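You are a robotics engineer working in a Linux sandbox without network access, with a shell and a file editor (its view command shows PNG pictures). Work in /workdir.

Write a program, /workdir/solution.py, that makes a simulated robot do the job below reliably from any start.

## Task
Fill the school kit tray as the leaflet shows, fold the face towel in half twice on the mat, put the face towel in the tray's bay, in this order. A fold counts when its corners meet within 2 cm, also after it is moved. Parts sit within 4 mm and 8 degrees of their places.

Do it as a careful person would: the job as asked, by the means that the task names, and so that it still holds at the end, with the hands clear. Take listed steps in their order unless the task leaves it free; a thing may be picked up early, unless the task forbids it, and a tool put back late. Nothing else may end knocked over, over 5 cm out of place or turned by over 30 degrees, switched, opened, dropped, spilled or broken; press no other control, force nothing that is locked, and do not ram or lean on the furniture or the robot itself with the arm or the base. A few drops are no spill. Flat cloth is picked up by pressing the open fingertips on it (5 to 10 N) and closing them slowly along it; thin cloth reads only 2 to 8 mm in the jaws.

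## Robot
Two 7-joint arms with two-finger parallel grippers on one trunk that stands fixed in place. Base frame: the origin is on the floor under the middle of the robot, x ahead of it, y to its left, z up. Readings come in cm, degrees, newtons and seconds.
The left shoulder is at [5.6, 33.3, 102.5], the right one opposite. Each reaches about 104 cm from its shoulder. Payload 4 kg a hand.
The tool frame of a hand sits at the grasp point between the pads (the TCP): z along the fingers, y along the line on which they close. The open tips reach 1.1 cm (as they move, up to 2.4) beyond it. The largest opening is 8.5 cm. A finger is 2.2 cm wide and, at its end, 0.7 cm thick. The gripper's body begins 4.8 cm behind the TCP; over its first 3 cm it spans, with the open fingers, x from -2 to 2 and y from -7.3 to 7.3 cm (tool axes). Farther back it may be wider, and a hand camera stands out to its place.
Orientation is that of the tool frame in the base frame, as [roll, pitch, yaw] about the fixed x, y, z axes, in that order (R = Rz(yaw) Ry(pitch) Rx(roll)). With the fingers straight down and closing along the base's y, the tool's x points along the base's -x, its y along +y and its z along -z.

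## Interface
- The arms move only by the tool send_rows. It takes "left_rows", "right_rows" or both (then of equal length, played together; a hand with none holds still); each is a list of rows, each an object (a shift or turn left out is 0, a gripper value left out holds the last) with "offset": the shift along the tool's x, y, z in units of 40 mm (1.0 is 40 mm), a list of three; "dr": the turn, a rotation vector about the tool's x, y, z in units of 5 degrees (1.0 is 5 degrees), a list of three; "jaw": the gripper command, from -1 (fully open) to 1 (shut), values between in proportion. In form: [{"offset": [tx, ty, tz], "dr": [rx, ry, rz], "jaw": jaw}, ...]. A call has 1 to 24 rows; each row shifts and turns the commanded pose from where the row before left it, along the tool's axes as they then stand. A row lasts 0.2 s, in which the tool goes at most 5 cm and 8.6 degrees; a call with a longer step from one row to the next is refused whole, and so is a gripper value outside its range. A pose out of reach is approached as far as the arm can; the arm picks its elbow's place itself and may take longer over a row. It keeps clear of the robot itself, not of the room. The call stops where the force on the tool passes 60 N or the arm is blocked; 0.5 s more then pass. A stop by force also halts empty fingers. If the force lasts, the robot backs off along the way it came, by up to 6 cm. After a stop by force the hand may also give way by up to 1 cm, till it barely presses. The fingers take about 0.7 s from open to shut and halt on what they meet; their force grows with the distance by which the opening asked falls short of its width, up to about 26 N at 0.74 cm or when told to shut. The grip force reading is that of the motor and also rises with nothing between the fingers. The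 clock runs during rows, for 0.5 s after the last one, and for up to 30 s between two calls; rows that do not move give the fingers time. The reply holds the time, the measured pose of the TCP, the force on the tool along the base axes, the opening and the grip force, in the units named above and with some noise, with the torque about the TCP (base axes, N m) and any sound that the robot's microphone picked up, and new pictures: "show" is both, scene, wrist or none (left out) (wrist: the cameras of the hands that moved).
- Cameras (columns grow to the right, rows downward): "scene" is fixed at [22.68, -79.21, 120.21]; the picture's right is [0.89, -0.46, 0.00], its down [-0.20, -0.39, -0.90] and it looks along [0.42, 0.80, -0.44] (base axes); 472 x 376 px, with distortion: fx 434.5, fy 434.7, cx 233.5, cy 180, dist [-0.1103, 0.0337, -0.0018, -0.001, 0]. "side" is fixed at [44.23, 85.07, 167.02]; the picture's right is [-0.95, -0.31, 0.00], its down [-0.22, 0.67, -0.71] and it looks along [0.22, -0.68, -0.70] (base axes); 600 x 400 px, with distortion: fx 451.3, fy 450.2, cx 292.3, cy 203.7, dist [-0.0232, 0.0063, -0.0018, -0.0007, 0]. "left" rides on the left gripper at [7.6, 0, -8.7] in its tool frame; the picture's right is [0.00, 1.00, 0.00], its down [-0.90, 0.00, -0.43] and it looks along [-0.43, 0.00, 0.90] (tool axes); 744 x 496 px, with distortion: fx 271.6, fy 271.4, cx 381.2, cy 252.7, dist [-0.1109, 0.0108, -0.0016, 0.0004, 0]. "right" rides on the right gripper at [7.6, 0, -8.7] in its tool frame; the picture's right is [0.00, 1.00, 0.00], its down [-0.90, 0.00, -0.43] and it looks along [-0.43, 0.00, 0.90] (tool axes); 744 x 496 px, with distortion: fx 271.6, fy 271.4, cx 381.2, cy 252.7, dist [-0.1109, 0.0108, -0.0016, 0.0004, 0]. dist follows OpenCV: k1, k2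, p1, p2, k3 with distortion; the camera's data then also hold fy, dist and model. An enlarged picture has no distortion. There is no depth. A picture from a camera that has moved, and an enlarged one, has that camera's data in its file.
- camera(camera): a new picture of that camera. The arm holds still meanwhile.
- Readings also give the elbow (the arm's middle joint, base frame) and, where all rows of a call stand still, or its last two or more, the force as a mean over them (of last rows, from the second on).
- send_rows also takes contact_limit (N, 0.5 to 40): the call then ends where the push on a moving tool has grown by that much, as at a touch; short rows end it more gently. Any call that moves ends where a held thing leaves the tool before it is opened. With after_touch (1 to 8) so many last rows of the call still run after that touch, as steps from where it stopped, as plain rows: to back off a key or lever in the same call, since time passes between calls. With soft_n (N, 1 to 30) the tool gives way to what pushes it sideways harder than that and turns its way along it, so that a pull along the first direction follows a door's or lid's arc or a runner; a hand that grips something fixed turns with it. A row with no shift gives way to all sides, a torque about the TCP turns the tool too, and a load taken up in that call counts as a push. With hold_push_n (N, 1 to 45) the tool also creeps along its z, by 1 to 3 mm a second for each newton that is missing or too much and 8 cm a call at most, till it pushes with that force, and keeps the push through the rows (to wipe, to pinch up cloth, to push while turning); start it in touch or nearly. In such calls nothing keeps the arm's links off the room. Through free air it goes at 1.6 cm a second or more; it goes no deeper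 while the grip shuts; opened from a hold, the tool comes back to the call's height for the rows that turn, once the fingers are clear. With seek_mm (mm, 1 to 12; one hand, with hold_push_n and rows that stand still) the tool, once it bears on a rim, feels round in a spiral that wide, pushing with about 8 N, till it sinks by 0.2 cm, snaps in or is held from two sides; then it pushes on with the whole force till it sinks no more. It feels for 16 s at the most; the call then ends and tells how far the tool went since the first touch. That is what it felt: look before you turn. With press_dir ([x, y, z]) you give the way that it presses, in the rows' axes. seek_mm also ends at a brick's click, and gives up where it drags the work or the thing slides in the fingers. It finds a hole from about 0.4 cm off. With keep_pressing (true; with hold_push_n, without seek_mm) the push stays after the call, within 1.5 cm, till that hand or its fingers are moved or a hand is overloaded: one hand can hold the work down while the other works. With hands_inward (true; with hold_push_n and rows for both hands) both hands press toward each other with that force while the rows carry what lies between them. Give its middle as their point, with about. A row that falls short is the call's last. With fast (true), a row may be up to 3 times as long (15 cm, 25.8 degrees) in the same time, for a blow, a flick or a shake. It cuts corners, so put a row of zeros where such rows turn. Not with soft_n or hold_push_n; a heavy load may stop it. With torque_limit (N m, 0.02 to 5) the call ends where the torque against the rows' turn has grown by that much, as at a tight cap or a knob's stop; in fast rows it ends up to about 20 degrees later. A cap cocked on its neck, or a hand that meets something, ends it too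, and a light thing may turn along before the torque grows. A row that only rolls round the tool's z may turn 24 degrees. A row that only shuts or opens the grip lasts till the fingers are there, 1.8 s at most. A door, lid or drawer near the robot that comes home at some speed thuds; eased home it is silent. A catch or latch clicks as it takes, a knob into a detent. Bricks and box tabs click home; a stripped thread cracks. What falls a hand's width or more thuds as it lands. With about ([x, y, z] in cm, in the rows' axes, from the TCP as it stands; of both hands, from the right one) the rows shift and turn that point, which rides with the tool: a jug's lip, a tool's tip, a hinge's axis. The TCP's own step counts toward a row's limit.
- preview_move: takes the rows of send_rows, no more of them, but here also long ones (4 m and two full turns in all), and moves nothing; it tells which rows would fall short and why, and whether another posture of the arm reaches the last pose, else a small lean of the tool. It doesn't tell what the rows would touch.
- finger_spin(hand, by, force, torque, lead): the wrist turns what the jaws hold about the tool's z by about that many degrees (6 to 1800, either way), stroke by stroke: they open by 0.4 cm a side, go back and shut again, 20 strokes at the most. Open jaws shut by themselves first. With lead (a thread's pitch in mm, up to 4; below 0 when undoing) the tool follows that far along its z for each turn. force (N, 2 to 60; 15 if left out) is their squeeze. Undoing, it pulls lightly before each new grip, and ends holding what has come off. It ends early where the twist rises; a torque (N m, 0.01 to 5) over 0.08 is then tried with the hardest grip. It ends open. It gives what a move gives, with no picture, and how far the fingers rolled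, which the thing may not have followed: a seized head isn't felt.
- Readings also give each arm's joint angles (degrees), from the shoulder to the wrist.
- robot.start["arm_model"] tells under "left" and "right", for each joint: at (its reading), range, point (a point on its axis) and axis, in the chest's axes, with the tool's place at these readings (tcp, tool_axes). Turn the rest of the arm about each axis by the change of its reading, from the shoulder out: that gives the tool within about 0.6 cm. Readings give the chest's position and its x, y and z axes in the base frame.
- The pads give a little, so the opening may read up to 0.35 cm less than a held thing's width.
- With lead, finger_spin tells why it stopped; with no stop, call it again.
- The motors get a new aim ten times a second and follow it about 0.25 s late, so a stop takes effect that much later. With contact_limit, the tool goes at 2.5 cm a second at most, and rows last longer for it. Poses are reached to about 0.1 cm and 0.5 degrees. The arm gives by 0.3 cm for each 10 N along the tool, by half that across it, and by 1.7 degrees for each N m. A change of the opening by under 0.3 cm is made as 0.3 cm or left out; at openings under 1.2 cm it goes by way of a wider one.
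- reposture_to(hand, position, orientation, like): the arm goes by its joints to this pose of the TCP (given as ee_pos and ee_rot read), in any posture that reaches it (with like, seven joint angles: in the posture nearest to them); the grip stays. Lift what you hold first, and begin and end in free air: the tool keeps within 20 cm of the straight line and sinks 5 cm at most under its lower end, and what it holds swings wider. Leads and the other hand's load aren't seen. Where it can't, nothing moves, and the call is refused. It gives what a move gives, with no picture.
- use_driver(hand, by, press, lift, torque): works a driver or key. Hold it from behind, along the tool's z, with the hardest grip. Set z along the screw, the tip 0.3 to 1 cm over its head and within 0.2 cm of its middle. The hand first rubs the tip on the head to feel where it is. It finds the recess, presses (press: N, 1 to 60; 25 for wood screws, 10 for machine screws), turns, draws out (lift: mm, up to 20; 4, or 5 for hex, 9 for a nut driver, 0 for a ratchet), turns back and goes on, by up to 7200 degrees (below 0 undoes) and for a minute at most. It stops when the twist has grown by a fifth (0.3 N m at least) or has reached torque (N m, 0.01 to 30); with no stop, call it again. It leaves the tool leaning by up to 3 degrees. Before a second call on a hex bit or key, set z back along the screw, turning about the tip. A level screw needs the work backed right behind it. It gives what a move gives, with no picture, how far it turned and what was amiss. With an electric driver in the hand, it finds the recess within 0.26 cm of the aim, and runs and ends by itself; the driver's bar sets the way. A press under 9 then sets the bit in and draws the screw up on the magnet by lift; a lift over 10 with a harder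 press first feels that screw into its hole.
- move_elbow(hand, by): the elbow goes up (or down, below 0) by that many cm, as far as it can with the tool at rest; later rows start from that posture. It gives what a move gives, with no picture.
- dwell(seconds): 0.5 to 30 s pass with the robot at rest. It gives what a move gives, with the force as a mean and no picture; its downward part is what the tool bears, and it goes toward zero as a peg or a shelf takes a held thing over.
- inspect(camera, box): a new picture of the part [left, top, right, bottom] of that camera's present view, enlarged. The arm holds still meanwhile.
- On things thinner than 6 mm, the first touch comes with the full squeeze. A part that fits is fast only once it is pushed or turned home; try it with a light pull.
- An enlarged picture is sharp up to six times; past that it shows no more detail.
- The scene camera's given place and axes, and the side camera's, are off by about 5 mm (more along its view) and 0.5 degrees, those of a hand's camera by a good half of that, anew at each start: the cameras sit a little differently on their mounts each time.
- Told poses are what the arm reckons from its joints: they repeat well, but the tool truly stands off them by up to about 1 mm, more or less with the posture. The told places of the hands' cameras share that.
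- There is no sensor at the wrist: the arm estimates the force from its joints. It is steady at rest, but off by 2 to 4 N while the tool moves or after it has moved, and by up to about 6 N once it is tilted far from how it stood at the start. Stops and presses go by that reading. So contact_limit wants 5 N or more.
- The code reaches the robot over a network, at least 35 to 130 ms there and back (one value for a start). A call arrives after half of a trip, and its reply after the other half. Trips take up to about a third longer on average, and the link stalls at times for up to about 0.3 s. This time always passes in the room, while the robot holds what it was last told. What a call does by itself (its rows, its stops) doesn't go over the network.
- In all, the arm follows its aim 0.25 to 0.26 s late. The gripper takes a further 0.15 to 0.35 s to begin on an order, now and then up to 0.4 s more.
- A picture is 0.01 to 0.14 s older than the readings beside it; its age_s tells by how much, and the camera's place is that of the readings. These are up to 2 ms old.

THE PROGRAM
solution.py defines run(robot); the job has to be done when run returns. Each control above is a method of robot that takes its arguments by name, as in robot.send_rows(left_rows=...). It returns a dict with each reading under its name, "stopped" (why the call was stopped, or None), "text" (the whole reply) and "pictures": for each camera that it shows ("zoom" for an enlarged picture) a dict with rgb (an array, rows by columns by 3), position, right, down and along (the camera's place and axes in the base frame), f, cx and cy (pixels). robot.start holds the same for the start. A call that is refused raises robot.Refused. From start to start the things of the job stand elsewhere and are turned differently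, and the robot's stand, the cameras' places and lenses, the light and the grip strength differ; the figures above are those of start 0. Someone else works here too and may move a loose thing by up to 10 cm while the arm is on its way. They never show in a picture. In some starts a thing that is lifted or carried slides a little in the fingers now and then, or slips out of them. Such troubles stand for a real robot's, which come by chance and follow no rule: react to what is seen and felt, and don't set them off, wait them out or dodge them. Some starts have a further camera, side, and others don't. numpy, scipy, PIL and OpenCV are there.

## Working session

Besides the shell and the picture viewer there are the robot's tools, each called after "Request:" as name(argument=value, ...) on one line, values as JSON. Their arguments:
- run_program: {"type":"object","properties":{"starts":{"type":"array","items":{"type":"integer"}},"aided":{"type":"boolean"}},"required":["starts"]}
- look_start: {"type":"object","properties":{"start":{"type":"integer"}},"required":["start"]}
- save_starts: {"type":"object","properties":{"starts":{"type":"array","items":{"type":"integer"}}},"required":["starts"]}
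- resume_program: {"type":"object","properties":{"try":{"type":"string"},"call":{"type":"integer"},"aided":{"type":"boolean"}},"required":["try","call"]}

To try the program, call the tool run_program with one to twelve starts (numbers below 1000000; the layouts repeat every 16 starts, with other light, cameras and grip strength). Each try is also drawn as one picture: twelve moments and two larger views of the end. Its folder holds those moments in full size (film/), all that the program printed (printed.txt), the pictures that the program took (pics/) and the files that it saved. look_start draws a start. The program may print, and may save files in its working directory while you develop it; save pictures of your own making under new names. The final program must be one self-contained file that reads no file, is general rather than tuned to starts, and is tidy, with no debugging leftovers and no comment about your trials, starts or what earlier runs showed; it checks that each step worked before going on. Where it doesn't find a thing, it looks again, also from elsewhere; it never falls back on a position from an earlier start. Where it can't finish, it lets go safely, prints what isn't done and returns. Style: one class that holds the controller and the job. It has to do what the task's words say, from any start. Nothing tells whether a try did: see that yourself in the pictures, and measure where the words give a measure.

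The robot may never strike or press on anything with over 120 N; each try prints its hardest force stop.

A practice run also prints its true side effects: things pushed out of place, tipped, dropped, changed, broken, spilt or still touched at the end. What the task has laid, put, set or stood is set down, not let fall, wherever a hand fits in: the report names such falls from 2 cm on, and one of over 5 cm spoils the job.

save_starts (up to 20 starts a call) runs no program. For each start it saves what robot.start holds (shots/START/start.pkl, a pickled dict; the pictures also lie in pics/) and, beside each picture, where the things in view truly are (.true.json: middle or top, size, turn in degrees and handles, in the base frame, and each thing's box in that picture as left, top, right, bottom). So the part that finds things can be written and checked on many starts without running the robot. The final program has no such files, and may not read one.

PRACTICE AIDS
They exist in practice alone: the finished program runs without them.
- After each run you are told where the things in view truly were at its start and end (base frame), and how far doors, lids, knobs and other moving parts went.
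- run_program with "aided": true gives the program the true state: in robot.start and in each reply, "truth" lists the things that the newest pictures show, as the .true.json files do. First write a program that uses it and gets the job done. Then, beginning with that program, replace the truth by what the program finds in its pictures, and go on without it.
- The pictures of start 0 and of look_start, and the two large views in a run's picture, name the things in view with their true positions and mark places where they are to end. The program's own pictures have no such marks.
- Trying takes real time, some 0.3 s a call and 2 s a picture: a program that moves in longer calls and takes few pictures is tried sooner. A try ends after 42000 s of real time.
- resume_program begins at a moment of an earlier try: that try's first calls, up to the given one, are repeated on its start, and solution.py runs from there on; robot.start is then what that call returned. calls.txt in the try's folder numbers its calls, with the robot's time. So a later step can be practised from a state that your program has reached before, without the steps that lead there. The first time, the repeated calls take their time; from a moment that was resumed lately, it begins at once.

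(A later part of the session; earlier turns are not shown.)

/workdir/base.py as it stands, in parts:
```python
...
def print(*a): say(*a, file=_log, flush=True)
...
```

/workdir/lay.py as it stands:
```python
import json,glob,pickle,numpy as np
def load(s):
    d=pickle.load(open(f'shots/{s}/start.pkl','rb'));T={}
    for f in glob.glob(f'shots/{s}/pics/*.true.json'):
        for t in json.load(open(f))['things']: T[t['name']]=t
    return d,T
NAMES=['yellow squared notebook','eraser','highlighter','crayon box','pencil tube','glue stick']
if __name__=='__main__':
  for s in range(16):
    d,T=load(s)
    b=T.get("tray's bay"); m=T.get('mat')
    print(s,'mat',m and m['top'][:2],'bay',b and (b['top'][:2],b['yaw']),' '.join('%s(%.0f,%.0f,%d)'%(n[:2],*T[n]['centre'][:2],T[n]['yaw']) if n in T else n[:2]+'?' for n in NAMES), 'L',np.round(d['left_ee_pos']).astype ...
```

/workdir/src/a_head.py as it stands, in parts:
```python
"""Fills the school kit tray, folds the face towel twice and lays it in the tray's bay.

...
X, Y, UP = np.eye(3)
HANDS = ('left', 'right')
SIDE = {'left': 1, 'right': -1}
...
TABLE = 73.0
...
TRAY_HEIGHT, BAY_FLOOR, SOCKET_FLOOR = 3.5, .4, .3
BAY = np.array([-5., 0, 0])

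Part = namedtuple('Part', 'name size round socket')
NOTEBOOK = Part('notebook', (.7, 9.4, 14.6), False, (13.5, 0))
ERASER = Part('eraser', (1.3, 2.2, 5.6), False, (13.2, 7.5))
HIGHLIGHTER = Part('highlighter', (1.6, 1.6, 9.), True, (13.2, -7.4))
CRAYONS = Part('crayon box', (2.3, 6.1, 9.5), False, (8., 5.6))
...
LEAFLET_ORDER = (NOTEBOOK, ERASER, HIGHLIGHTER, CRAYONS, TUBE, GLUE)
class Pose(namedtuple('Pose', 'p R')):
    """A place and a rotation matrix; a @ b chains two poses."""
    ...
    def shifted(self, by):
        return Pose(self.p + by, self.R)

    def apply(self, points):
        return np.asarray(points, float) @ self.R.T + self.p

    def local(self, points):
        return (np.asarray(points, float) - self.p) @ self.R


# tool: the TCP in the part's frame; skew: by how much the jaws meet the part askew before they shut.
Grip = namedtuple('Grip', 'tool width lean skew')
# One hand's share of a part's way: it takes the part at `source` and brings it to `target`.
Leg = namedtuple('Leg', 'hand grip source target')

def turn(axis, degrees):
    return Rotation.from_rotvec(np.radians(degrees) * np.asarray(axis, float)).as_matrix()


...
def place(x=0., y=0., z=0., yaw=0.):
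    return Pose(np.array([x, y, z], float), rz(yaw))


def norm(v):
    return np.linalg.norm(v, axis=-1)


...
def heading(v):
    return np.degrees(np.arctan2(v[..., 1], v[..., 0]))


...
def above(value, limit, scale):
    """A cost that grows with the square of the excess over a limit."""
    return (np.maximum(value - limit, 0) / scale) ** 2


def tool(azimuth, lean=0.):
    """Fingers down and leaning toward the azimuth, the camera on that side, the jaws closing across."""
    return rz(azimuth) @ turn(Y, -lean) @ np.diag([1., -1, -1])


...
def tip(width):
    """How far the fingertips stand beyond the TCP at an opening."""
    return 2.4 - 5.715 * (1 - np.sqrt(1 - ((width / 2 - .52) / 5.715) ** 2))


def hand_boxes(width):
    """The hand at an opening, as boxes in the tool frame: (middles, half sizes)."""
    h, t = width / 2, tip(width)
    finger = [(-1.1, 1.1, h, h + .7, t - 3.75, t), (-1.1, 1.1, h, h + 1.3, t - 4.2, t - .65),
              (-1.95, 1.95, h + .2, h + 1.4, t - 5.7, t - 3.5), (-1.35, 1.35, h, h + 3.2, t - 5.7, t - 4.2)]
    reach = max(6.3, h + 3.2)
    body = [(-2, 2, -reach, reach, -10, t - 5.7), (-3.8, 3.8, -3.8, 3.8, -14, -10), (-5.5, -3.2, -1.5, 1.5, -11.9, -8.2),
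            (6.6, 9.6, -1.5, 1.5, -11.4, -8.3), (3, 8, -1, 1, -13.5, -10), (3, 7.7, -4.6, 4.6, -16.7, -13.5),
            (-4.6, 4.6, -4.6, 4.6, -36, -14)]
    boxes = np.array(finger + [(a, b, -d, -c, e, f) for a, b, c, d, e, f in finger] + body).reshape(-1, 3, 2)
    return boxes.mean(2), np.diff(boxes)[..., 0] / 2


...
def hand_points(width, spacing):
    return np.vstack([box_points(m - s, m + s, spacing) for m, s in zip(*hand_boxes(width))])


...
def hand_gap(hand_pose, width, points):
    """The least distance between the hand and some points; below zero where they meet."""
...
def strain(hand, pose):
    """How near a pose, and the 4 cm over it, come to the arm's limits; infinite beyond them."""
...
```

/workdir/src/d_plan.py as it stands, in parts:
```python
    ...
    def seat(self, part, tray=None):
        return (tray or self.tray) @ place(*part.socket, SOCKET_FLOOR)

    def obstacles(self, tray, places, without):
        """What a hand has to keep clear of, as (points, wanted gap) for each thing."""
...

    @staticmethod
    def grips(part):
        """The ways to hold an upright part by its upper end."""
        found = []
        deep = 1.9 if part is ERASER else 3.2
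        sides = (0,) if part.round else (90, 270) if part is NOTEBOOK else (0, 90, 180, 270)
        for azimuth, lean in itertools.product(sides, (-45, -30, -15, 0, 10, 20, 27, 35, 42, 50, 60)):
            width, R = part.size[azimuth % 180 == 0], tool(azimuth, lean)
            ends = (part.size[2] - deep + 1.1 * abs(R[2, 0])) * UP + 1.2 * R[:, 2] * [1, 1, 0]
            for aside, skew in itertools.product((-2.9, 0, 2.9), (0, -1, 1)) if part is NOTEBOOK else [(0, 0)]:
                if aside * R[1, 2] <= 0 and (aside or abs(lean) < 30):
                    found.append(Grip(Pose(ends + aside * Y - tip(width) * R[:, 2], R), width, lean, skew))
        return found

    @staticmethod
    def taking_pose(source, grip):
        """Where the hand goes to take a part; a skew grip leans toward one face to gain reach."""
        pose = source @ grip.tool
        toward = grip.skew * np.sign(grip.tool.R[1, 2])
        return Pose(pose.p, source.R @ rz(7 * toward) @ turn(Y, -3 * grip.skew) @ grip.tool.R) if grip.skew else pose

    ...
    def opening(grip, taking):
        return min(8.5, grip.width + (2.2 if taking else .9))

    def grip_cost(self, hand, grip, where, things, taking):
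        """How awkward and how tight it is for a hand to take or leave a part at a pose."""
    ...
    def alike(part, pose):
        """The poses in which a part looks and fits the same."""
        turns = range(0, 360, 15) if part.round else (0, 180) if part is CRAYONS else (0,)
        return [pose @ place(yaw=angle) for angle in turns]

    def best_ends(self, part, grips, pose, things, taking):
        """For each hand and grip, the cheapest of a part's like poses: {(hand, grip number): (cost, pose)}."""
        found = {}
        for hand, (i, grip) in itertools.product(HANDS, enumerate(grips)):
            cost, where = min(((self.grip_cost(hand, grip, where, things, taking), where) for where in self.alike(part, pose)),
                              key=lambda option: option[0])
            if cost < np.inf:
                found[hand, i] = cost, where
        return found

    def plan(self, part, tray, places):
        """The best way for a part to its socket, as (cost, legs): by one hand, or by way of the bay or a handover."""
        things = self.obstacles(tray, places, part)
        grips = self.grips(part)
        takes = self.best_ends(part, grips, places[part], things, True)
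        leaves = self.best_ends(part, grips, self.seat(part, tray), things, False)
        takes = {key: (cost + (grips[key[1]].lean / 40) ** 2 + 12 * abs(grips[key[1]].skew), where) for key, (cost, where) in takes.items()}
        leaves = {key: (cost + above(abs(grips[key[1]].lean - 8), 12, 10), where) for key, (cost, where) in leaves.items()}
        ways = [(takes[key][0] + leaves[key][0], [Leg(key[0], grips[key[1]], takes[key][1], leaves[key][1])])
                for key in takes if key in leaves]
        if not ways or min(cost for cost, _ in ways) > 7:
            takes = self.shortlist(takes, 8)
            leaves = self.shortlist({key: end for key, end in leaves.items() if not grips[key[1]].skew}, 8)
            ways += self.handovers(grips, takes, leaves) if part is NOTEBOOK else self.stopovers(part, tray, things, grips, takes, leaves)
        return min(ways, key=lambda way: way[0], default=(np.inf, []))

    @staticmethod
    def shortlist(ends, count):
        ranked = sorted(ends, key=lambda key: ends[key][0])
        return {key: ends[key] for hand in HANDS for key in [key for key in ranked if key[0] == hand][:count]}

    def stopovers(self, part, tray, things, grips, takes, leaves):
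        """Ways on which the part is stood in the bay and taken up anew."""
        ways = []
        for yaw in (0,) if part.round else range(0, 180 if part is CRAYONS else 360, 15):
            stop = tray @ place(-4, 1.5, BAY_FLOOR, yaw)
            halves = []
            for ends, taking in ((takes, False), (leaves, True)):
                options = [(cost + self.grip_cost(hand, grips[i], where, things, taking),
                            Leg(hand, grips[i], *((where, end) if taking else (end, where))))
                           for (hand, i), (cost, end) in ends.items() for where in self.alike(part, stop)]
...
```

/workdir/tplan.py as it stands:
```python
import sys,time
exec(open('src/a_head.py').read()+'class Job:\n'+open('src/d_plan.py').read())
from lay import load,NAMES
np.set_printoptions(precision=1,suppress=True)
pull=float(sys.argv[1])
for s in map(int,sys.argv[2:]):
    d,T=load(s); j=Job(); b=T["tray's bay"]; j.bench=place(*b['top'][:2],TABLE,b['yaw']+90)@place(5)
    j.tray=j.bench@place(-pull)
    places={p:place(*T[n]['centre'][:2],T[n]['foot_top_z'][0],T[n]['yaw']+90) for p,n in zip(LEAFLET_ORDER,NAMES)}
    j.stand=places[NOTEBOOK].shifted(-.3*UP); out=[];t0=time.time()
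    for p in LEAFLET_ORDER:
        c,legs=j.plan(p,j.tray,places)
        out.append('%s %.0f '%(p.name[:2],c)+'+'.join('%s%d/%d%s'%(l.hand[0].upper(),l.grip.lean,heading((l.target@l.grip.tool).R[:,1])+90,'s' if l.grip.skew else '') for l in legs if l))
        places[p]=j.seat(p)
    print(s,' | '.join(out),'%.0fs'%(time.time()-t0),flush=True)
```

View /workdir/v/m.png

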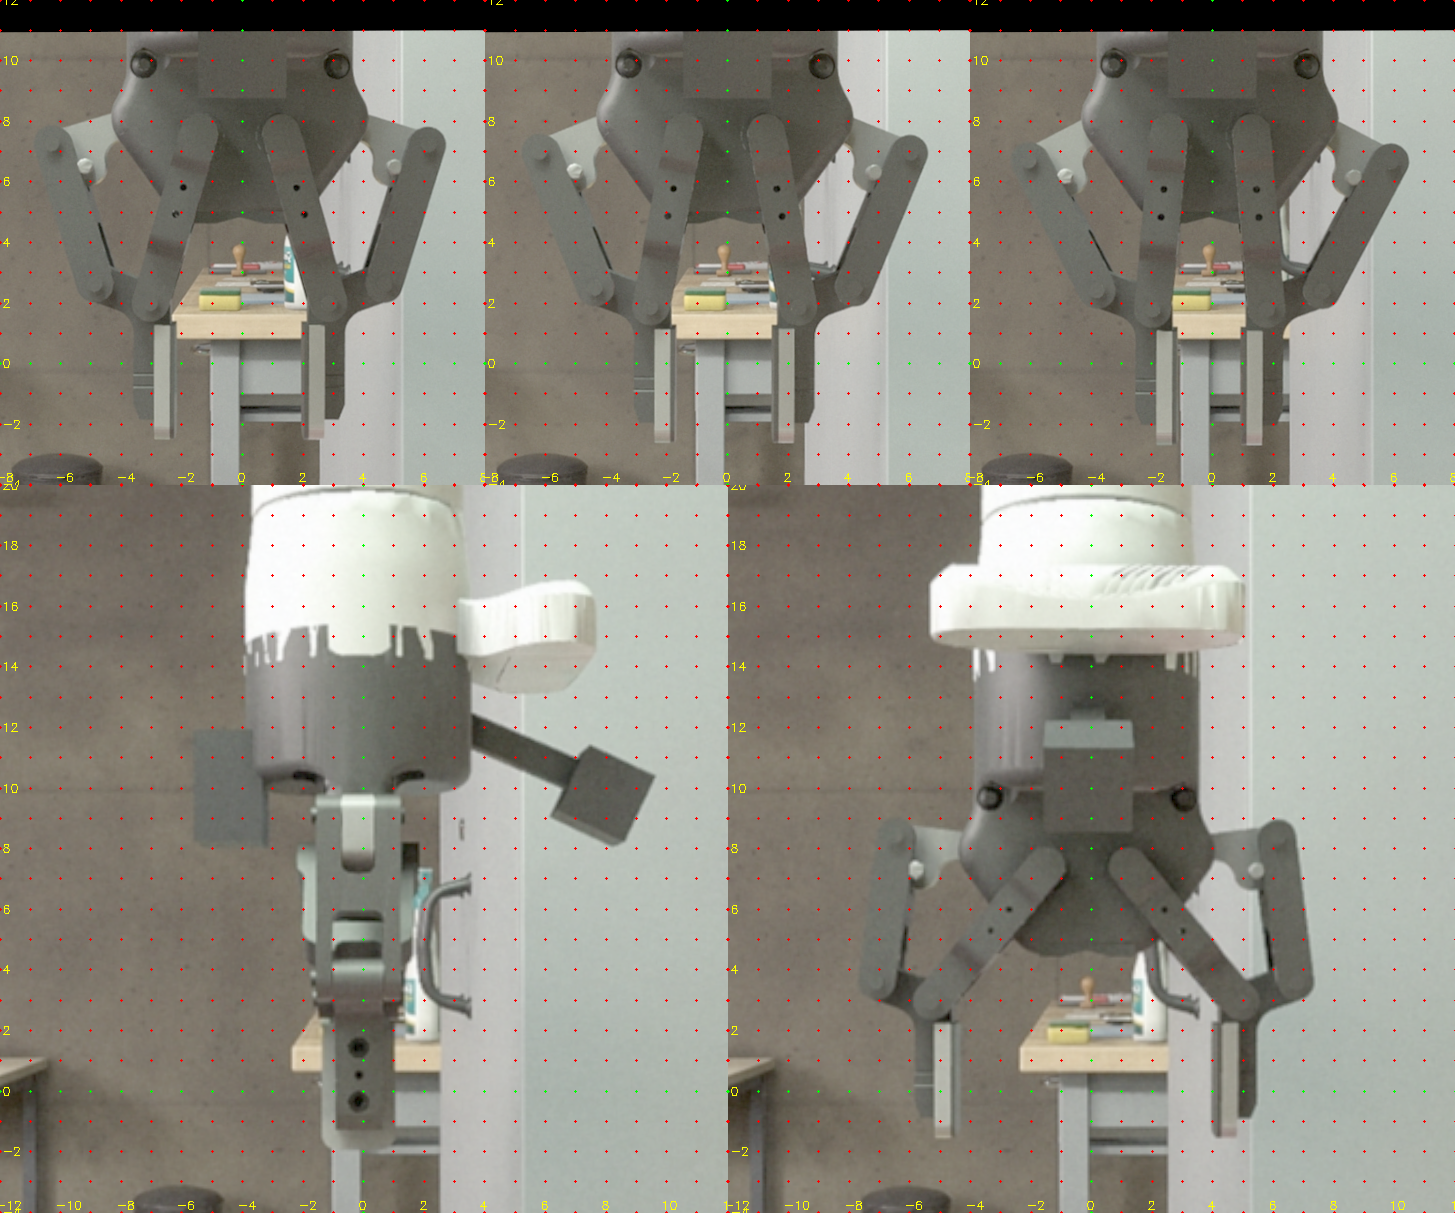

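```bash
cd /workdir; python - <<'E'
s=open('src/a_head.py').read()
old=s[s.index("    finger = [(-1.1"):s.index("    boxes = np.array(finger")]
new='''    knuckle, elbow = h + 3.3, 6.2 + .13 * width
    finger = [(-1.1, 1.1, h, h + .7, t - 3.75, t), (-1.1, 1.1, h, h + 1.35, t - 4.2, t - .65),
              (-1.95, 1.95, h + .2, h + 1.4, t - 7, t - 3.5), (-1.35, 1.35, h, knuckle, t - 5.7, t - 4.2),
              (-1.35, 1.35, h, max(knuckle, (knuckle + elbow) / 2), t - 7.4, t - 5.7), (-1.35, 1.35, 0, elbow, -9, t - 7.4)]
    body = [(-2, 2, -4.2, 4.2, -10, -4.7), (-3.8, 3.8, -3.8, 3.8, -14, -10), (-5.5, -3.2, -1.5, 1.5, -11.9, -8.2),
            (6.4, 9.6, -1.5, 1.5, -11.4, -8.2), (3, 7, -.8, .8, -12.5, -10), (3, 7.7, -4.6, 4.6, -16.7, -13.5),
            (-4.6, 4.6, -4.6, 4.6, -36, -14)]
'''
s=s.replace(old,new).replace("Grip = namedtuple('Grip', 'tool width lean skew')","Grip = namedtuple('Grip', 'tool width lean skew cost')")
open('src/a_head.py','w').write(s)
s=open('src/d_plan.py').read()
old=s[s.index("        found = []\n        deep"):s.index("    @staticmethod\n    def taking_pose")]
new='''        found = []
        depths = (1.9,) if part is ERASER else (3.,) if part is NOTEBOOK else (3.2, 2.2)
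        sides = (0,) if part.round else (90, 270) if part is NOTEBOOK else (0, 90, 180, 270)
        for azimuth, lean, depth in itertools.product(sides, (-45, -30, -15, 0, 10, 20, 27, 35, 42, 50, 60), depths):
            width, R = part.size[azimuth % 180 == 0], tool(azimuth, lean)
            ends = (part.size[2] - depth + 1.1 * abs(R[2, 0])) * UP + 1.2 * R[:, 2] * [1, 1, 0]
            for aside, skew in itertools.product((-2.9, 0, 2.9), (0, -1, 1)) if part is NOTEBOOK else [(0, 0)]:
                if aside * R[1, 2] <= 0 and (aside or abs(lean) < 30):
                    cost = (lean / 40) ** 2 + 12 * abs(skew) + 2 * (depths[0] - depth) + width / 3
                    found.append(Grip(Pose(ends + aside * Y - tip(width) * R[:, 2], R), width, lean, skew, cost))
        return found

'''
s=s.replace(old,new)
old=s[s.index("    def best_ends"):]
new='''    def best_ends(self, part, grips, pose, things, taking):
        """For each hand and grip, the best of a part's like poses, as (cost, hand, grip, pose) from the cheapest up."""
        ends = []
        for hand, grip in itertools.product(HANDS, grips):
            cost, where = cheapest((self.grip_cost(hand, grip, where, things, taking), where) for where in self.alike(part, pose))
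            if cost < np.inf and (taking or not grip.skew):
                ends.append((cost + (grip.cost if taking else above(abs(grip.lean - 8), 12, 10)), hand, grip, where))
        return sorted(ends, key=lambda end: end[0])

    def plan(self, part, tray, places):
        """The best way for a part to its socket, as (cost, legs): by one hand, or by way of the bay or a handover."""
        things = self.obstacles(tray, places, part)
        grips = self.grips(part)
        takes = self.best_ends(part, grips, places[part], things, True)
        leaves = self.best_ends(part, grips, self.seat(part, tray), things, False)
        best = cheapest((take[0] + leave[0], [Leg(*take[1:], leave[3])])
                        for take in takes for leave in leaves if take[1] == leave[1] and take[2].tool is leave[2].tool)
        if best[0] > SECOND_GRIP + 1:
            cost, legs = self.handover(takes, leaves) if part is NOTEBOOK else self.stopover(part, tray, things, takes, leaves)
            best = cheapest([best, (cost + SECOND_GRIP, legs)])
        return best

    def stopover(self, part, tray, things, takes, leaves):
        """The best way on which the part is stood in the bay and taken up anew."""
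        ways = []
        for yaw in (0,) if part.round else range(0, 180 if part is CRAYONS else 360, 15):
            stops = self.alike(part, tray @ place(-4, 1.5, BAY_FLOOR, yaw))
            first = second = np.inf, None
            for (cost, hand, grip, source), stop in itertools.product(takes, stops):
                if cost < first[0]:
                    first = cheapest([first, (cost + self.grip_cost(hand, grip, stop, things, False), Leg(hand, grip, source, stop))])
            for (cost, hand, grip, target), stop in itertools.product(leaves, stops):
                cost += grip.cost
                if cost < second[0]:
                    second = cheapest([second, (cost + self.grip_cost(hand, grip, stop, things, True), Leg(hand, grip, stop, target))])
            ways.append((first[0] + second[0], [first[1], second[1]]))
        return cheapest(ways)

    @staticmethod
    def handover(takes, leaves):
        """The best way on which the notebook goes from hand to hand in the air."""
        best = np.inf, None
        for (taking, giver, first, source), (leaving, taker, second, target) in itertools.product(takes, leaves):
            cost = taking + leaving + second.cost
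            if giver == taker or cost > best[0] or norm(first.tool.p - second.tool.p) < 4:
                continue
            points = first.tool.apply(hand_points(first.width, 2.5))
            gap = min(hand_gap(second.tool.shifted(-back * second.tool.R[:, 2]), 3.5, points) for back in (0, 3, 6))
            if gap < 1:
                continue
            for yaw in range(0, 360, 15):
                meeting = place(52, 0, TABLE + 8, yaw)
                apart = meeting.R @ (second.tool.R[:, 2] - first.tool.R[:, 2]) @ Y * SIDE[giver]
                effort = strain(giver, meeting @ first.tool) + strain(taker, meeting @ second.tool) + above(-apart, -.8, .25)
                best = cheapest([best, (cost + effort + above(-gap, -2.5, 1),
                                        [Leg(giver, first, source, meeting), Leg(taker, second, meeting, target)])])
        return best
'''
s=s.replace(old,new)
s=s.replace('''                if aside * R[1, 2] <= 0 and (aside or abs(lean) < 30):
                    cost = (lean / 40) ** 2 + 12 * abs(skew) + 2 * (depths[0] - depth) + width / 3
                    found.append(Grip(Pose(ends + aside * Y - tip(width) * R[:, 2], R), width, lean, skew, cost))
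''','''                if aside * R[1, 2] <= 0 and (aside or abs(lean) < 30):
                    pose = Pose(ends + aside * Y - tip(width) * R[:, 2], R)
                    cost = (lean / 40) ** 2 + 2 * (depths[0] - depth) + width / 3
                    skews = (0, -1, 1) if part is NOTEBOOK else (0,)
                    found += [Grip(pose, width, lean, skew, cost + 12 * abs(skew)) for skew in skews]
''').replace("for aside, skew in itertools.product((-2.9, 0, 2.9), (0, -1, 1)) if part is NOTEBOOK else [(0, 0)]:","for aside in (-2.9, 0, 2.9) if part is NOTEBOOK else (0,):")
open('src/d_plan.py','w').write(s)
s=open('src/a_head.py').read()
s=s.replace('''def tool(azimuth''','''def cheapest(options):
    return min(options, key=lambda option: option[0], default=(np.inf, None))


def tool(azimuth''').replace("BAY = np.array([-5., 0, 0])\n","BAY = np.array([-5., 0, 0])\nSECOND_GRIP = 7.\n")
open('src/a_head.py','w').write(s)
s=open('tplan.py').read()
s=s.replace("for l in legs if l","for l in legs or [] if l").replace("'s' if l.grip.skew else ''","('s' if l.grip.skew else '')+('_' if l.grip.cost-(l.grip.lean/40)**2-l.grip.width/3>1 and p is not NOTEBOOK else '')")
open('tplan.py','w').write(s)
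E
(python tplan.py 10 0 1 2 3 4 5 6 7 > /tmp/a.txt &  python tplan.py 10 8 9 10 11 12 13 14 15 > /tmp/b.txt; wait); cat /tmp/a.txt /tmp/b.txt; python tplan.py 0 2 6
```

```text
0 no 12 L42/-60+R-15/270 | er 13 L27/-45+R-15/89 | hi 5 R20/45 | cr 10 L27/-45+R0/0 | pe 2 R20/45 | gl 9 L27/-45+R10/59 2s
1 no 47 L0/74s+R-45/89 | er 124 L27/-60+R-15/89 | hi 12 L27/-59+R10/59 | cr 12 L27/-60+R0/0 | pe 2 R20/45 | gl 11 L27/-59+R10/59 2s
2 no 1 L20/-45 | er 13 L20/255+L20/-45 | hi 122 L27/30 | cr 2 L27/-45 | pe 3 L27/45 | gl 12 L20/30_ 1s
3 no 28 L60/-75s+R0/89 | er 13 L27/-59+R-15/89 | hi 4 R20/45 | cr 3 R27/270 | pe 2 R20/45 | gl 11 L27/-59+R10/59 2s
4 no 13 L60/-75+R0/89 | er 14 L27/0+R10/270 | hi 9 L20/-45+R10/75 | cr 7 L27/0 | pe 10 L20/-45+R20/45 | gl 9 L20/-45+R10/59 2s
5 no 14 L-45/104+R0/89 | er 119 L27/0 | hi 9 L20/270+R10/75 | cr 5 L27/270 | pe 7 L27/-45_ | gl 9 L20/270+R10/59 2s
6 no 1 L20/-45 | er 1 L20/-45 | hi 122 L27/30 | cr 2 L27/-45 | pe 3 L27/45 | gl 12 L20/30_ 1s
7 no 1 L20/-45 | er 8 L0/45+L20/-45 | hi 122 L27/30 | cr 3 L27/-45 | pe 3 L27/45 | gl 14 L20/30_ 1s
8 no 12 L-45/59+R20/89 | er 12 L27/-75+R10/270 | hi 9 L27/-45+R10/75 | cr 3 R27/0 | pe 10 L27/-45+R20/45 | gl 3 R27/59 2s
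9 no 4 L20/-45 | er 8 L0/45+L20/-45 | hi 122 L27/30 | cr 2 L27/-45 | pe 3 L27/45 | gl 12 L20/30_ 1s
10 no 15 L-45/59+R20/270 | er 124 L27/-59+R-15/89 | hi 12 L27/-59+R10/59 | cr 13 L27/-60+R0/0 | pe 3 R27/45 | gl 1 R10/59 2s
11 no 12 L-45/59+R20/89 | er 16 L20/-45+R-15/89 | hi 9 L27/-45+R10/75 | cr 11 L27/-45+R0/0 | pe 10 L27/-45+R20/45 | gl 2 R27/59 3s
12 no 12 L-45/104+R0/89 | er 13 L27/-75+R10/270 | hi 9 R27/29 | cr 5 R27/270 | pe 10 L27/-45+R20/45 | gl 2 R27/59 3s
13 no 11 L-45/59+R20/89 | er 13 L27/270+R10/270 | hi 9 L20/-45+R10/75 | cr 7 L27/0 | pe 10 L20/-45+R20/45 | gl 2 R27/59 2s
14 no 11 L-45/59+R20/89 | er 13 L20/-45+R10/270 | hi 9 L20/-45+R10/75 | cr 4 R27/270 | pe 10 L20/-45+R20/45 | gl 9 L20/-45+R10/59 2s
15 no 12 L-45/59+R20/89 | er 12 R27/29+R10/270 | hi 10 R27/29 | cr 4 R27/0 | pe 10 L27/-45+R20/45 | gl 4 R27/59 2s
2 no 5 L35/-45 | er 22 L20/255+L27/-45 | hi inf  | cr 2 L27/-45 | pe 5 L27/0_ | gl 119 L27/14_ 1s
6 no 5 L35/-45 | er 2 L27/-45 | hi inf  | cr 2 L27/-45 | pe 5 L27/0_ | gl 118 L27/14_ 1s
```

```bash
cd /workdir; cat > t.py <<'E'
import sys
exec(open('src/a_head.py').read()+'class Job:\n'+open('src/d_plan.py').read())
from lay import load,NAMES
np.set_printoptions(precision=1,suppress=True)
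def show(s,part,goal,pull=10):
    d,T=load(s); j=Job(); b=T["tray's bay"]; j.bench=place(*b['top'][:2],TABLE,b['yaw']+90)@place(5)
    j.tray=j.bench@place(-pull)
    places={p:place(*T[n]['centre'][:2],T[n]['foot_top_z'][0],T[n]['yaw']+90) for p,n in zip(LEAFLET_ORDER,NAMES)}
    j.stand=places[NOTEBOOK].shifted(-.3*UP)
    for p in LEAFLET_ORDER[:LEAFLET_ORDER.index(part)]: places[p]=j.seat(p)
    th=j.obstacles(j.tray,places,part); nm=['rim','block','leaf','cab','stand']+[p.name[:4] for p in places if p is not part]
    print('==',s,part.name,{p.name[:4]:(places[part].local(places[p].p)[:2]).round(1).tolist() for p in places if norm(places[p].p-places[part].p)<12 and p is not part})
    rows=[]
    for h in HANDS:
      for g in j.grips(part):
        for w in j.alike(part,places[part]) if not goal else j.alike(part,j.seat(part)):
            pose=j.taking_pose(w,g) if not goal else w@g.tool
            st=strain(h,pose)
            if st<np.inf:
                gaps=[hand_gap(pose,j.opening(g,not goal),P) for P,_ in th]
                rows.append((-min(x for x,n in zip(gaps,nm) if n!='block'),h,g.lean,g.skew,round(heading(pose.R[:,1])+90),round(g.width,1),pose.p,round(st,1),{n:round(x,2) for n,x in zip(nm,gaps) if x<1}))
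    for r in sorted(rows,key=lambda r:r[0])[:5]: print(r[1:])
show(1,ERASER,0);show(5,ERASER,0);show(10,ERASER,0);show(2,HIGHLIGHTER,1);show(2,HIGHLIGHTER,1,13);show(1,NOTEBOOK,0)
E
python t.py | sed 's/np.float64//g'
```

```text
== 1 eraser {'high': [-1.8, 4.5], 'cray': [7.1, 7.5], 'glue': [4.8, -0.1]}
('left', -15, 0, -35, 2.2, array([65.9, 31.2, 79.3]), (0.1), {'high': (0.36)})
('left', 10, 0, 145, 2.2, array([65.9, 31.3, 79.2]), (3.9), {'high': (0.17)})
('left', 27, 0, 55, 1.3, array([65.4, 31. , 79.3]), (0.0), {'glue': (-0.22)})
('left', 20, 0, 235, 1.3, array([65.9, 31.7, 79.3]), (2.1), {'high': (0.29), 'glue': (-0.23)})
('left', 27, 0, 235, 1.3, array([66. , 31.8, 79.3]), (3.1), {'high': (-0.24), 'glue': (-0.1)})
== 5 eraser {'high': [7.1, 4.8], 'penc': [-3.2, 8.3], 'glue': [4.3, -0.3]}
('left', -15, 0, -8, 2.2, array([62.2, 45.5, 79.3]), (0.0), {})
('left', 0, 0, -8, 2.2, array([61.9, 45.5, 79.1]), (0.0), {'penc': (0.97)})
('left', 10, 0, -8, 2.2, array([61.7, 45.5, 79.2]), (0.0), {'penc': (0.63)})
('left', 20, 0, -8, 2.2, array([61.5, 45.6, 79.3]), (0.0), {'penc': (0.4)})
('left', 27, 0, -8, 2.2, array([61.4, 45.6, 79.3]), (0.0), {'penc': (0.3)})
== 10 eraser {'high': [-4.4, -2.2], 'cray': [-7.1, -8.3]}
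('left', 0, 0, -29, 2.2, array([71.9, 36. , 79.1]), (0.0), {})
('left', 0, 0, 151, 2.2, array([71.9, 36. , 79.1]), (3.8), {})
('left', 10, 0, -29, 2.2, array([71.7, 36.1, 79.2]), (0.0), {'high': (0.9)})
('left', -15, 0, 61, 1.3, array([72.1, 36.3, 79.3]), (2.8), {'high': (0.62)})
('left', 10, 0, 241, 1.3, array([72. , 36.2, 79.3]), (3.0), {'high': (0.62)})
== 2 highlighter {'cray': [9.9, 0.8], 'glue': [-5.2, 2.8]}
('left', 27, 0, 30, 1.6, array([86. , 17.7, 82.7]), (3.7), {'note': (-0.48)})
('left', 27, 0, 30, 1.6, array([86. , 17.7, 81.7]), (3.6), {'note': (-0.53)})
('left', 27, 0, 15, 1.6, array([85.9, 17.8, 82.7]), (1.3), {'note': (-0.79)})
('left', 27, 0, 15, 1.6, array([85.9, 17.8, 81.7]), (1.2), {'note': (-0.88)})
('left', 20, 0, -30, 1.6, array([86.1, 18.2, 82.7]), (4.2), {'note': (-0.92)})
== 2 highlighter {'cray': [9.9, 0.8], 'glue': [-5.2, 2.8]}
('left', 27, 0, 30, 1.6, array([83.8, 15.6, 82.7]), (2.3), {'note': (-0.48)})
('left', 27, 0, 30, 1.6, array([83.8, 15.6, 81.7]), (2.2), {'note': (-0.53)})
('left', 27, 0, 15, 1.6, array([83.8, 15.7, 82.7]), (0.4), {'note': (-0.79)})
('left', 20, 0, 15, 1.6, array([83.9, 15.7, 82.7]), (3.0), {'note': (-0.8)})
('left', 27, 0, 15, 1.6, array([83.8, 15.7, 81.7]), (0.4), {'note': (-0.88)})
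== 1 notebook {}
('left', 0, 1, 78, 0.7, array([74.9, 14.8, 87.3]), (3.4), {})
('left', 0, 1, 78, 0.7, array([75.5, 17.6, 87.3]), (3.2), {})
('left', 0, 1, 78, 0.7, array([76.1, 20.4, 87.3]), (3.2), {})
('left', 0, 1, 258, 0.7, array([74.9, 14.8, 87.3]), (3.3), {})
('left', 0, 1, 258, 0.7, array([75.5, 17.6, 87.3]), (3.2), {})
```

```bash
cd /workdir; sed -i 's/^show(1,ERASER.*/show(2,HIGHLIGHTER,1);show(2,HIGHLIGHTER,1,13)/; s/for r in sorted(rows,key=lambda r:r\[0\])\[:5\]/for r in [r for r in sorted(rows,key=lambda r:r[0]) if r[2]>30][:6]/' t.py; python t.py | sed 's/np.float64//g'
```

```text
== 2 highlighter {'cray': [9.9, 0.8], 'glue': [-5.2, 2.8]}
== 2 highlighter {'cray': [9.9, 0.8], 'glue': [-5.2, 2.8]}
```

```bash
cd /workdir; python - <<'E'
s=open('src/d_plan.py').read()
s=s.replace("for aside in (-2.9, 0, 2.9) if part is NOTEBOOK else (0,):\n                if aside * R[1, 2] <= 0 and (aside or abs(lean) < 30):","for aside in (-2.9, 2.9) if part is NOTEBOOK else (0,):\n                if aside * R[1, 2] <= 1e-6:")
s=s.replace("grip.width + (2.2 if taking else .9)","grip.width + (1.6 if taking else .7)")
open('src/d_plan.py','w').write(s)
E
(python tplan.py 10 0 1 2 3 4 5 6 7 > /tmp/a.txt &  python tplan.py 10 8 9 10 11 12 13 14 15 > /tmp/b.txt; wait); cat /tmp/a.txt /tmp/b.txt; python tplan.py 0 2 6;  python tplan.py 12 1 3 10 2
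```

```text
0 no 12 L42/-60+R-15/270 | er 13 L27/-45+R-15/89 | hi 5 R20/45 | cr 10 L27/-45+R0/0 | pe 1 R20/45 | gl 9 R42/59 4s
1 no 47 L0/74s+R-45/89 | er 21 L-45/89+R10/270 | hi 10 L35/-59+R10/59 | cr 11 L35/-60+R0/0 | pe 2 R20/45 | gl 6 R35/59 4s
2 no 1 L20/-45 | er 13 L20/255+L20/-45 | hi 17 L42/45 | cr 2 L27/-45 | pe 3 L27/45 | gl 13 L20/30_ 2s
3 no 28 L60/-75s+R0/89 | er 13 L27/-59+R-15/89 | hi 4 R20/45 | cr 3 R27/270 | pe 1 R20/45 | gl 6 R35/59 3s
4 no 13 L60/-75+R0/89 | er 14 L20/-45+R-15/89 | hi 9 L20/-45+R10/75 | cr 7 L35/0 | pe 7 R35/45 | gl 9 L20/-45+R10/59 4s
5 no 14 L-45/104+R0/89 | er 20 L10/-15+L42/270 | hi 9 L20/270+R10/75 | cr 5 L35/270 | pe 7 L27/-45_ | gl 9 L20/270+R10/59 4s
6 no 1 L20/-45 | er 1 L20/-45 | hi 16 L42/45 | cr 2 L27/-45 | pe 3 L27/45 | gl 12 L20/30_ 2s
7 no 1 L20/-45 | er 8 L20/-45 | hi 16 L42/45 | cr 3 L27/-45 | pe 3 L27/45 | gl 14 R42/60 2s
8 no 12 L-45/59+R20/89 | er 12 L35/270+R10/270 | hi 7 R35/45 | cr 3 R27/0 | pe 10 L27/-45+R0/0 | gl 3 R27/59 4s
9 no 5 L20/-45 | er 8 L0/45+L20/-45 | hi 17 L42/45 | cr 2 L27/-45 | pe 3 L27/45 | gl 12 L20/30_ 3s
10 no 15 L-45/59+R20/270 | er 124 L27/-59+R-15/89 | hi 10 L35/-59+R10/59 | cr 11 L35/-60+R0/0 | pe 3 R27/45 | gl 1 R10/59 4s
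11 no 12 L-45/59+R20/89 | er 16 L20/-45+R-15/89 | hi 9 R42/45 | cr 11 L27/-45+R0/0 | pe 10 L27/-45+R0/0 | gl 2 R27/59 4s
12 no 12 L-45/104+R0/89 | er 13 L27/-75+R10/270 | hi 8 R35/45 | cr 5 R27/270 | pe 9 R42/45 | gl 2 R27/59 4s
13 no 11 L-45/59+R20/89 | er 13 L27/270+R10/270 | hi 9 L20/-45+R10/75 | cr 7 L35/0 | pe 9 L35/-45_ | gl 2 R27/59 4s
14 no 11 L-45/59+R20/89 | er 13 L20/-45+R10/270 | hi 9 L20/-45+R10/75 | cr 4 R27/270 | pe 9 L35/-45_ | gl 5 R35/59 4s
15 no 12 L-45/59+R20/89 | er 12 R27/29+R10/270 | hi 10 R35/45 | cr 4 R27/0 | pe 10 L27/-45+R0/0 | gl 4 R27/59 4s
2 no 5 L35/-45 | er 16 L10/14+L27/-45 | hi 118 L42/30 | cr 2 L27/-45 | pe 5 L27/0_ | gl 22 L50/45_ 2s
6 no 5 L35/-45 | er 2 L27/-45 | hi 117 L42/30 | cr 2 L27/-45 | pe 5 L27/0_ | gl 22 L50/45_ 2s
1 no 38 L0/59s+R50/270 | er 20 L-45/89+R10/270 | hi 9 L35/-59+R10/75 | cr 11 L35/-60+R0/0 | pe 2 R20/45 | gl 6 R35/59 3s
3 no 27 L60/-75s+R0/89 | er 11 L27/-59+R-15/89 | hi 4 R20/45 | cr 3 R27/270 | pe 1 R20/45 | gl 6 R35/59 3s
10 no 13 L-45/59+R20/270 | er 122 L27/-59+R-15/89 | hi 10 L35/-59+R10/75 | cr 11 L35/-60+R0/0 | pe 3 R27/45 | gl 1 R10/59 4s
2 no 1 L20/-45 | er 13 L20/255+L20/-45 | hi 16 L42/45 | cr 2 L27/-45 | pe 3 L20/45 | gl 12 L20/30_ 2s
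```

```bash
cd /workdir; python - <<'E'
s=open('src/d_plan.py').read()
old=s[s.index("    def best_ends"):]
new='''    def best_ends(self, part, holds, pose, things, taking):
        """For each hold (hand, grip) that works, the best of a part's like poses: {number: (cost, pose)}."""
        ends = {i: cheapest((self.grip_cost(*hold, where, things, taking), where) for where in self.alike(part, pose))
                for i, hold in enumerate(holds) if taking or not hold[1].skew}
        return {i: end for i, end in ends.items() if end[0] < np.inf}

    def plan(self, part, tray, places):
        """The best way for a part to its socket, as (cost, legs), with as few changes of grip as will do."""
        things = self.obstacles(tray, places, part)
        holds = list(itertools.product(HANDS, self.grips(part)))
        leaves = self.best_ends(part, holds, self.seat(part, tray), things, False)
        ways = {i: (cost + holds[i][1].cost, [Leg(*holds[i], where, None)])
                for i, (cost, where) in self.best_ends(part, holds, places[part], things, True).items()}
        best = np.inf, None
        for good_enough in (8, 30, np.inf):
            best = cheapest([best] + [(cost + leaves[i][0] + above(abs(holds[i][1].lean - 8), 12, 10), ending(legs, leaves[i][1]))
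                                      for i, (cost, legs) in ways.items() if i in leaves])
            if best[0] <= good_enough:
                return best
            ways = self.handovers(ways, holds) if part is NOTEBOOK else self.stopovers(ways, holds, part, tray, things)

    def stopovers(self, ways, holds, part, tray, things):
        """Carries ways on by standing the part in the bay, or on a free spot of the bench, and taking it anew."""
        everything = np.vstack([points for points, _ in things])
        free = [spot for spot in (self.bench @ place(u, v) for v in (57, 64, 72, 80) for u in (-13, -6))
                if norm(everything[:, :2] - spot.p[:2]).min() > 6.5]
        spots = [(0, tray @ place(-4, 1.5, BAY_FLOOR))] + [(3, spot) for spot in free[:1]]
        longer = {}
        for (extra, spot), yaw in itertools.product(spots, (0,) if part.round else range(0, 180 if part is CRAYONS else 360, 15)):
            near = [thing for thing in things if norm(thing[0] - spot.p).min() < 22]
            stops = self.alike(part, spot @ place(yaw=yaw))
            arrival = np.inf, None
            for (cost, legs), stop in itertools.product(sorted(ways.values(), key=lambda way: way[0]), stops):
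                if cost < arrival[0]:
                    arrival = cheapest([arrival, (cost + self.grip_cost(*legs[-1][:2], stop, near, False), ending(legs, stop))])
            for (i, (hand, grip)), stop in itertools.product(enumerate(holds), stops):
                cost, known = arrival[0] + extra + SECOND_GRIP + grip.cost, longer.get(i, (np.inf,))[0]
                if cost < known:
                    cost += self.grip_cost(hand, grip, stop, near, True)
                    if cost < known:
                        longer[i] = cost, arrival[1] + [Leg(hand, grip, stop, None)]
        return longer

    @staticmethod
    def handovers(ways, holds):
        """Carries ways on by passing the notebook from hand to hand in the air."""
        meetings = [place(52, 0, TABLE + 8, yaw) for yaw in range(0, 360, 15)]
        strains = np.array([[strain(hand, meeting @ grip.tool) for meeting in meetings] for hand, grip in holds])
        across = np.array([meeting.R[1] for meeting in meetings])
        longer = {}
        for i, (cost, legs) in sorted(ways.items(), key=lambda item: item[1][0]):
            giver, first = holds[i]
            points = first.tool.apply(hand_points(first.width, 2.5))
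            for j, (taker, second) in enumerate(holds):
                apart = across @ (second.tool.R[:, 2] - first.tool.R[:, 2]) * SIDE[giver]
                effort = cost + SECOND_GRIP + second.cost + strains[i] + strains[j] + above(-apart, -.8, .25)
                known = longer.get(j, (np.inf,))[0]
                if giver == taker or second.skew or effort.min() >= known:
                    continue
                gap = min(hand_gap(second.tool.shifted(-back * second.tool.R[:, 2]), 3.5, points) for back in (0, 3, 6))
                total, meeting = effort.min() + above(-gap, -2.5, 1), meetings[effort.argmin()]
                if gap > 1 and total < known:
                    longer[j] = total, ending(legs, meeting) + [Leg(taker, second, meeting, None)]
        return longer
'''
s=s.replace(old,new)
s=s.replace("skews = (0, -1, 1) if","skews = (0, -1, 1, -1.6, 1.6) if").replace("cost + 12 * abs(skew)","cost + 10 * abs(skew)")
open('src/d_plan.py','w').write(s)
s=open('src/a_head.py').read()
s=s.replace('''def turn(axis''','''def ending(legs, target):
    return legs[:-1] + [legs[-1]._replace(target=target)]


def turn(axis''')
open('src/a_head.py','w').write(s)
s=open('tplan.py').read()
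s=s.replace("'s' if l.grip.skew","'s%g'%l.grip.skew if l.grip.skew").replace("for l in legs or [] if l))","for l in legs or [] if l)+('T' if legs and len(legs)>1 and legs[0].target.p[2]==TABLE else ''))")
open('tplan.py','w').write(s)
E
(python tplan.py 11 0 1 2 3 4 5 6 7 > /tmp/a.txt &  python tplan.py 11 8 9 10 11 12 13 14 15 > /tmp/b.txt; wait); cat /tmp/a.txt /tmp/b.txt
```

```text
0 no 11 L42/-60+R-15/270 | er 12 L27/-59+R-15/89 | hi 5 R20/45 | cr 10 L27/-60+R0/0 | pe 1 R20/45 | gl 9 R42/59 8s
1 no 21 R50/89+L60/-75+R0/270 | er 19 L-15/105+R27/270T | hi 10 L35/-59+R10/75 | cr 11 L35/-60+R0/0 | pe 2 R20/45 | gl 6 R35/59 8s
2 no 1 L20/-45 | er 13 L20/255+L20/-45 | hi 17 L42/45 | cr 2 L27/-45 | pe 3 L27/45 | gl 12 L20/30_ 3s
3 no 25 L60/-75s-1+R0/89 | er 12 L27/-59+R-15/89 | hi 4 R20/45 | cr 3 R27/270 | pe 1 R20/45 | gl 6 R35/59 5s
4 no 12 L60/-75+R0/89 | er 13 L20/-59+R-15/89 | hi 9 L20/-59+R10/75 | cr 6 L35/0 | pe 7 R35/45 | gl 9 L20/-59+R10/59 8s
5 no 13 L-45/104+R0/89 | er 15 L-15/75+R10/270 | hi 9 L10/-45+R10/75 | cr 4 L27/270 | pe 6 L27/-45_ | gl 9 L10/-45+R10/59 8s
6 no 1 L20/-45 | er 1 L20/-45 | hi 16 L42/45 | cr 2 L27/-45 | pe 3 L27/45 | gl 12 L20/30_ 3s
7 no 1 L20/-45 | er 8 L20/-45 | hi 16 L42/45 | cr 3 L27/-45 | pe 3 L27/45 | gl 13 R42/60 3s
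8 no 11 L-45/59+R20/89 | er 11 L35/270+R10/270 | hi 7 R35/45 | cr 3 R27/0 | pe 10 L27/-59+R0/0 | gl 3 R27/59 7s
9 no 5 L10/-45 | er 8 L0/45+L20/-45 | hi 16 L42/45 | cr 2 L27/-45 | pe 3 L27/45 | gl 11 L20/30_ 4s
10 no 14 L-45/59+R20/270 | er 26 L0/135+R42/270T | hi 10 L35/-59+R10/75 | cr 11 L35/-60+R0/0 | pe 3 R27/45 | gl 1 R10/59 8s
11 no 11 L-45/59+R20/89 | er 15 L20/-45+R-15/89 | hi 9 L27/-59+R10/75 | cr 11 L27/-60+R0/0 | pe 10 L27/-59+R0/0 | gl 2 R27/59 8s
12 no 12 L-45/104+R0/89 | er 12 L27/-75+R10/270 | hi 8 R35/45 | cr 5 R27/270 | pe 9 R42/45 | gl 2 R27/59 8s
13 no 10 L-45/59+R20/89 | er 12 L27/270+R10/270 | hi 9 L20/-59+R10/75 | cr 6 L35/0 | pe 9 L35/-45_ | gl 2 R27/59 7s
14 no 10 L-45/59+R20/89 | er 12 L20/-60+R10/270 | hi 9 L20/-59+R10/75 | cr 3 R27/270 | pe 9 L35/-45_ | gl 5 R35/59 7s
15 no 11 L-45/59+R20/89 | er 11 R27/29+R10/270 | hi 9 L27/-59+R10/75 | cr 4 R27/0 | pe 10 L27/-59+R0/0 | gl 4 R27/59 7s
```

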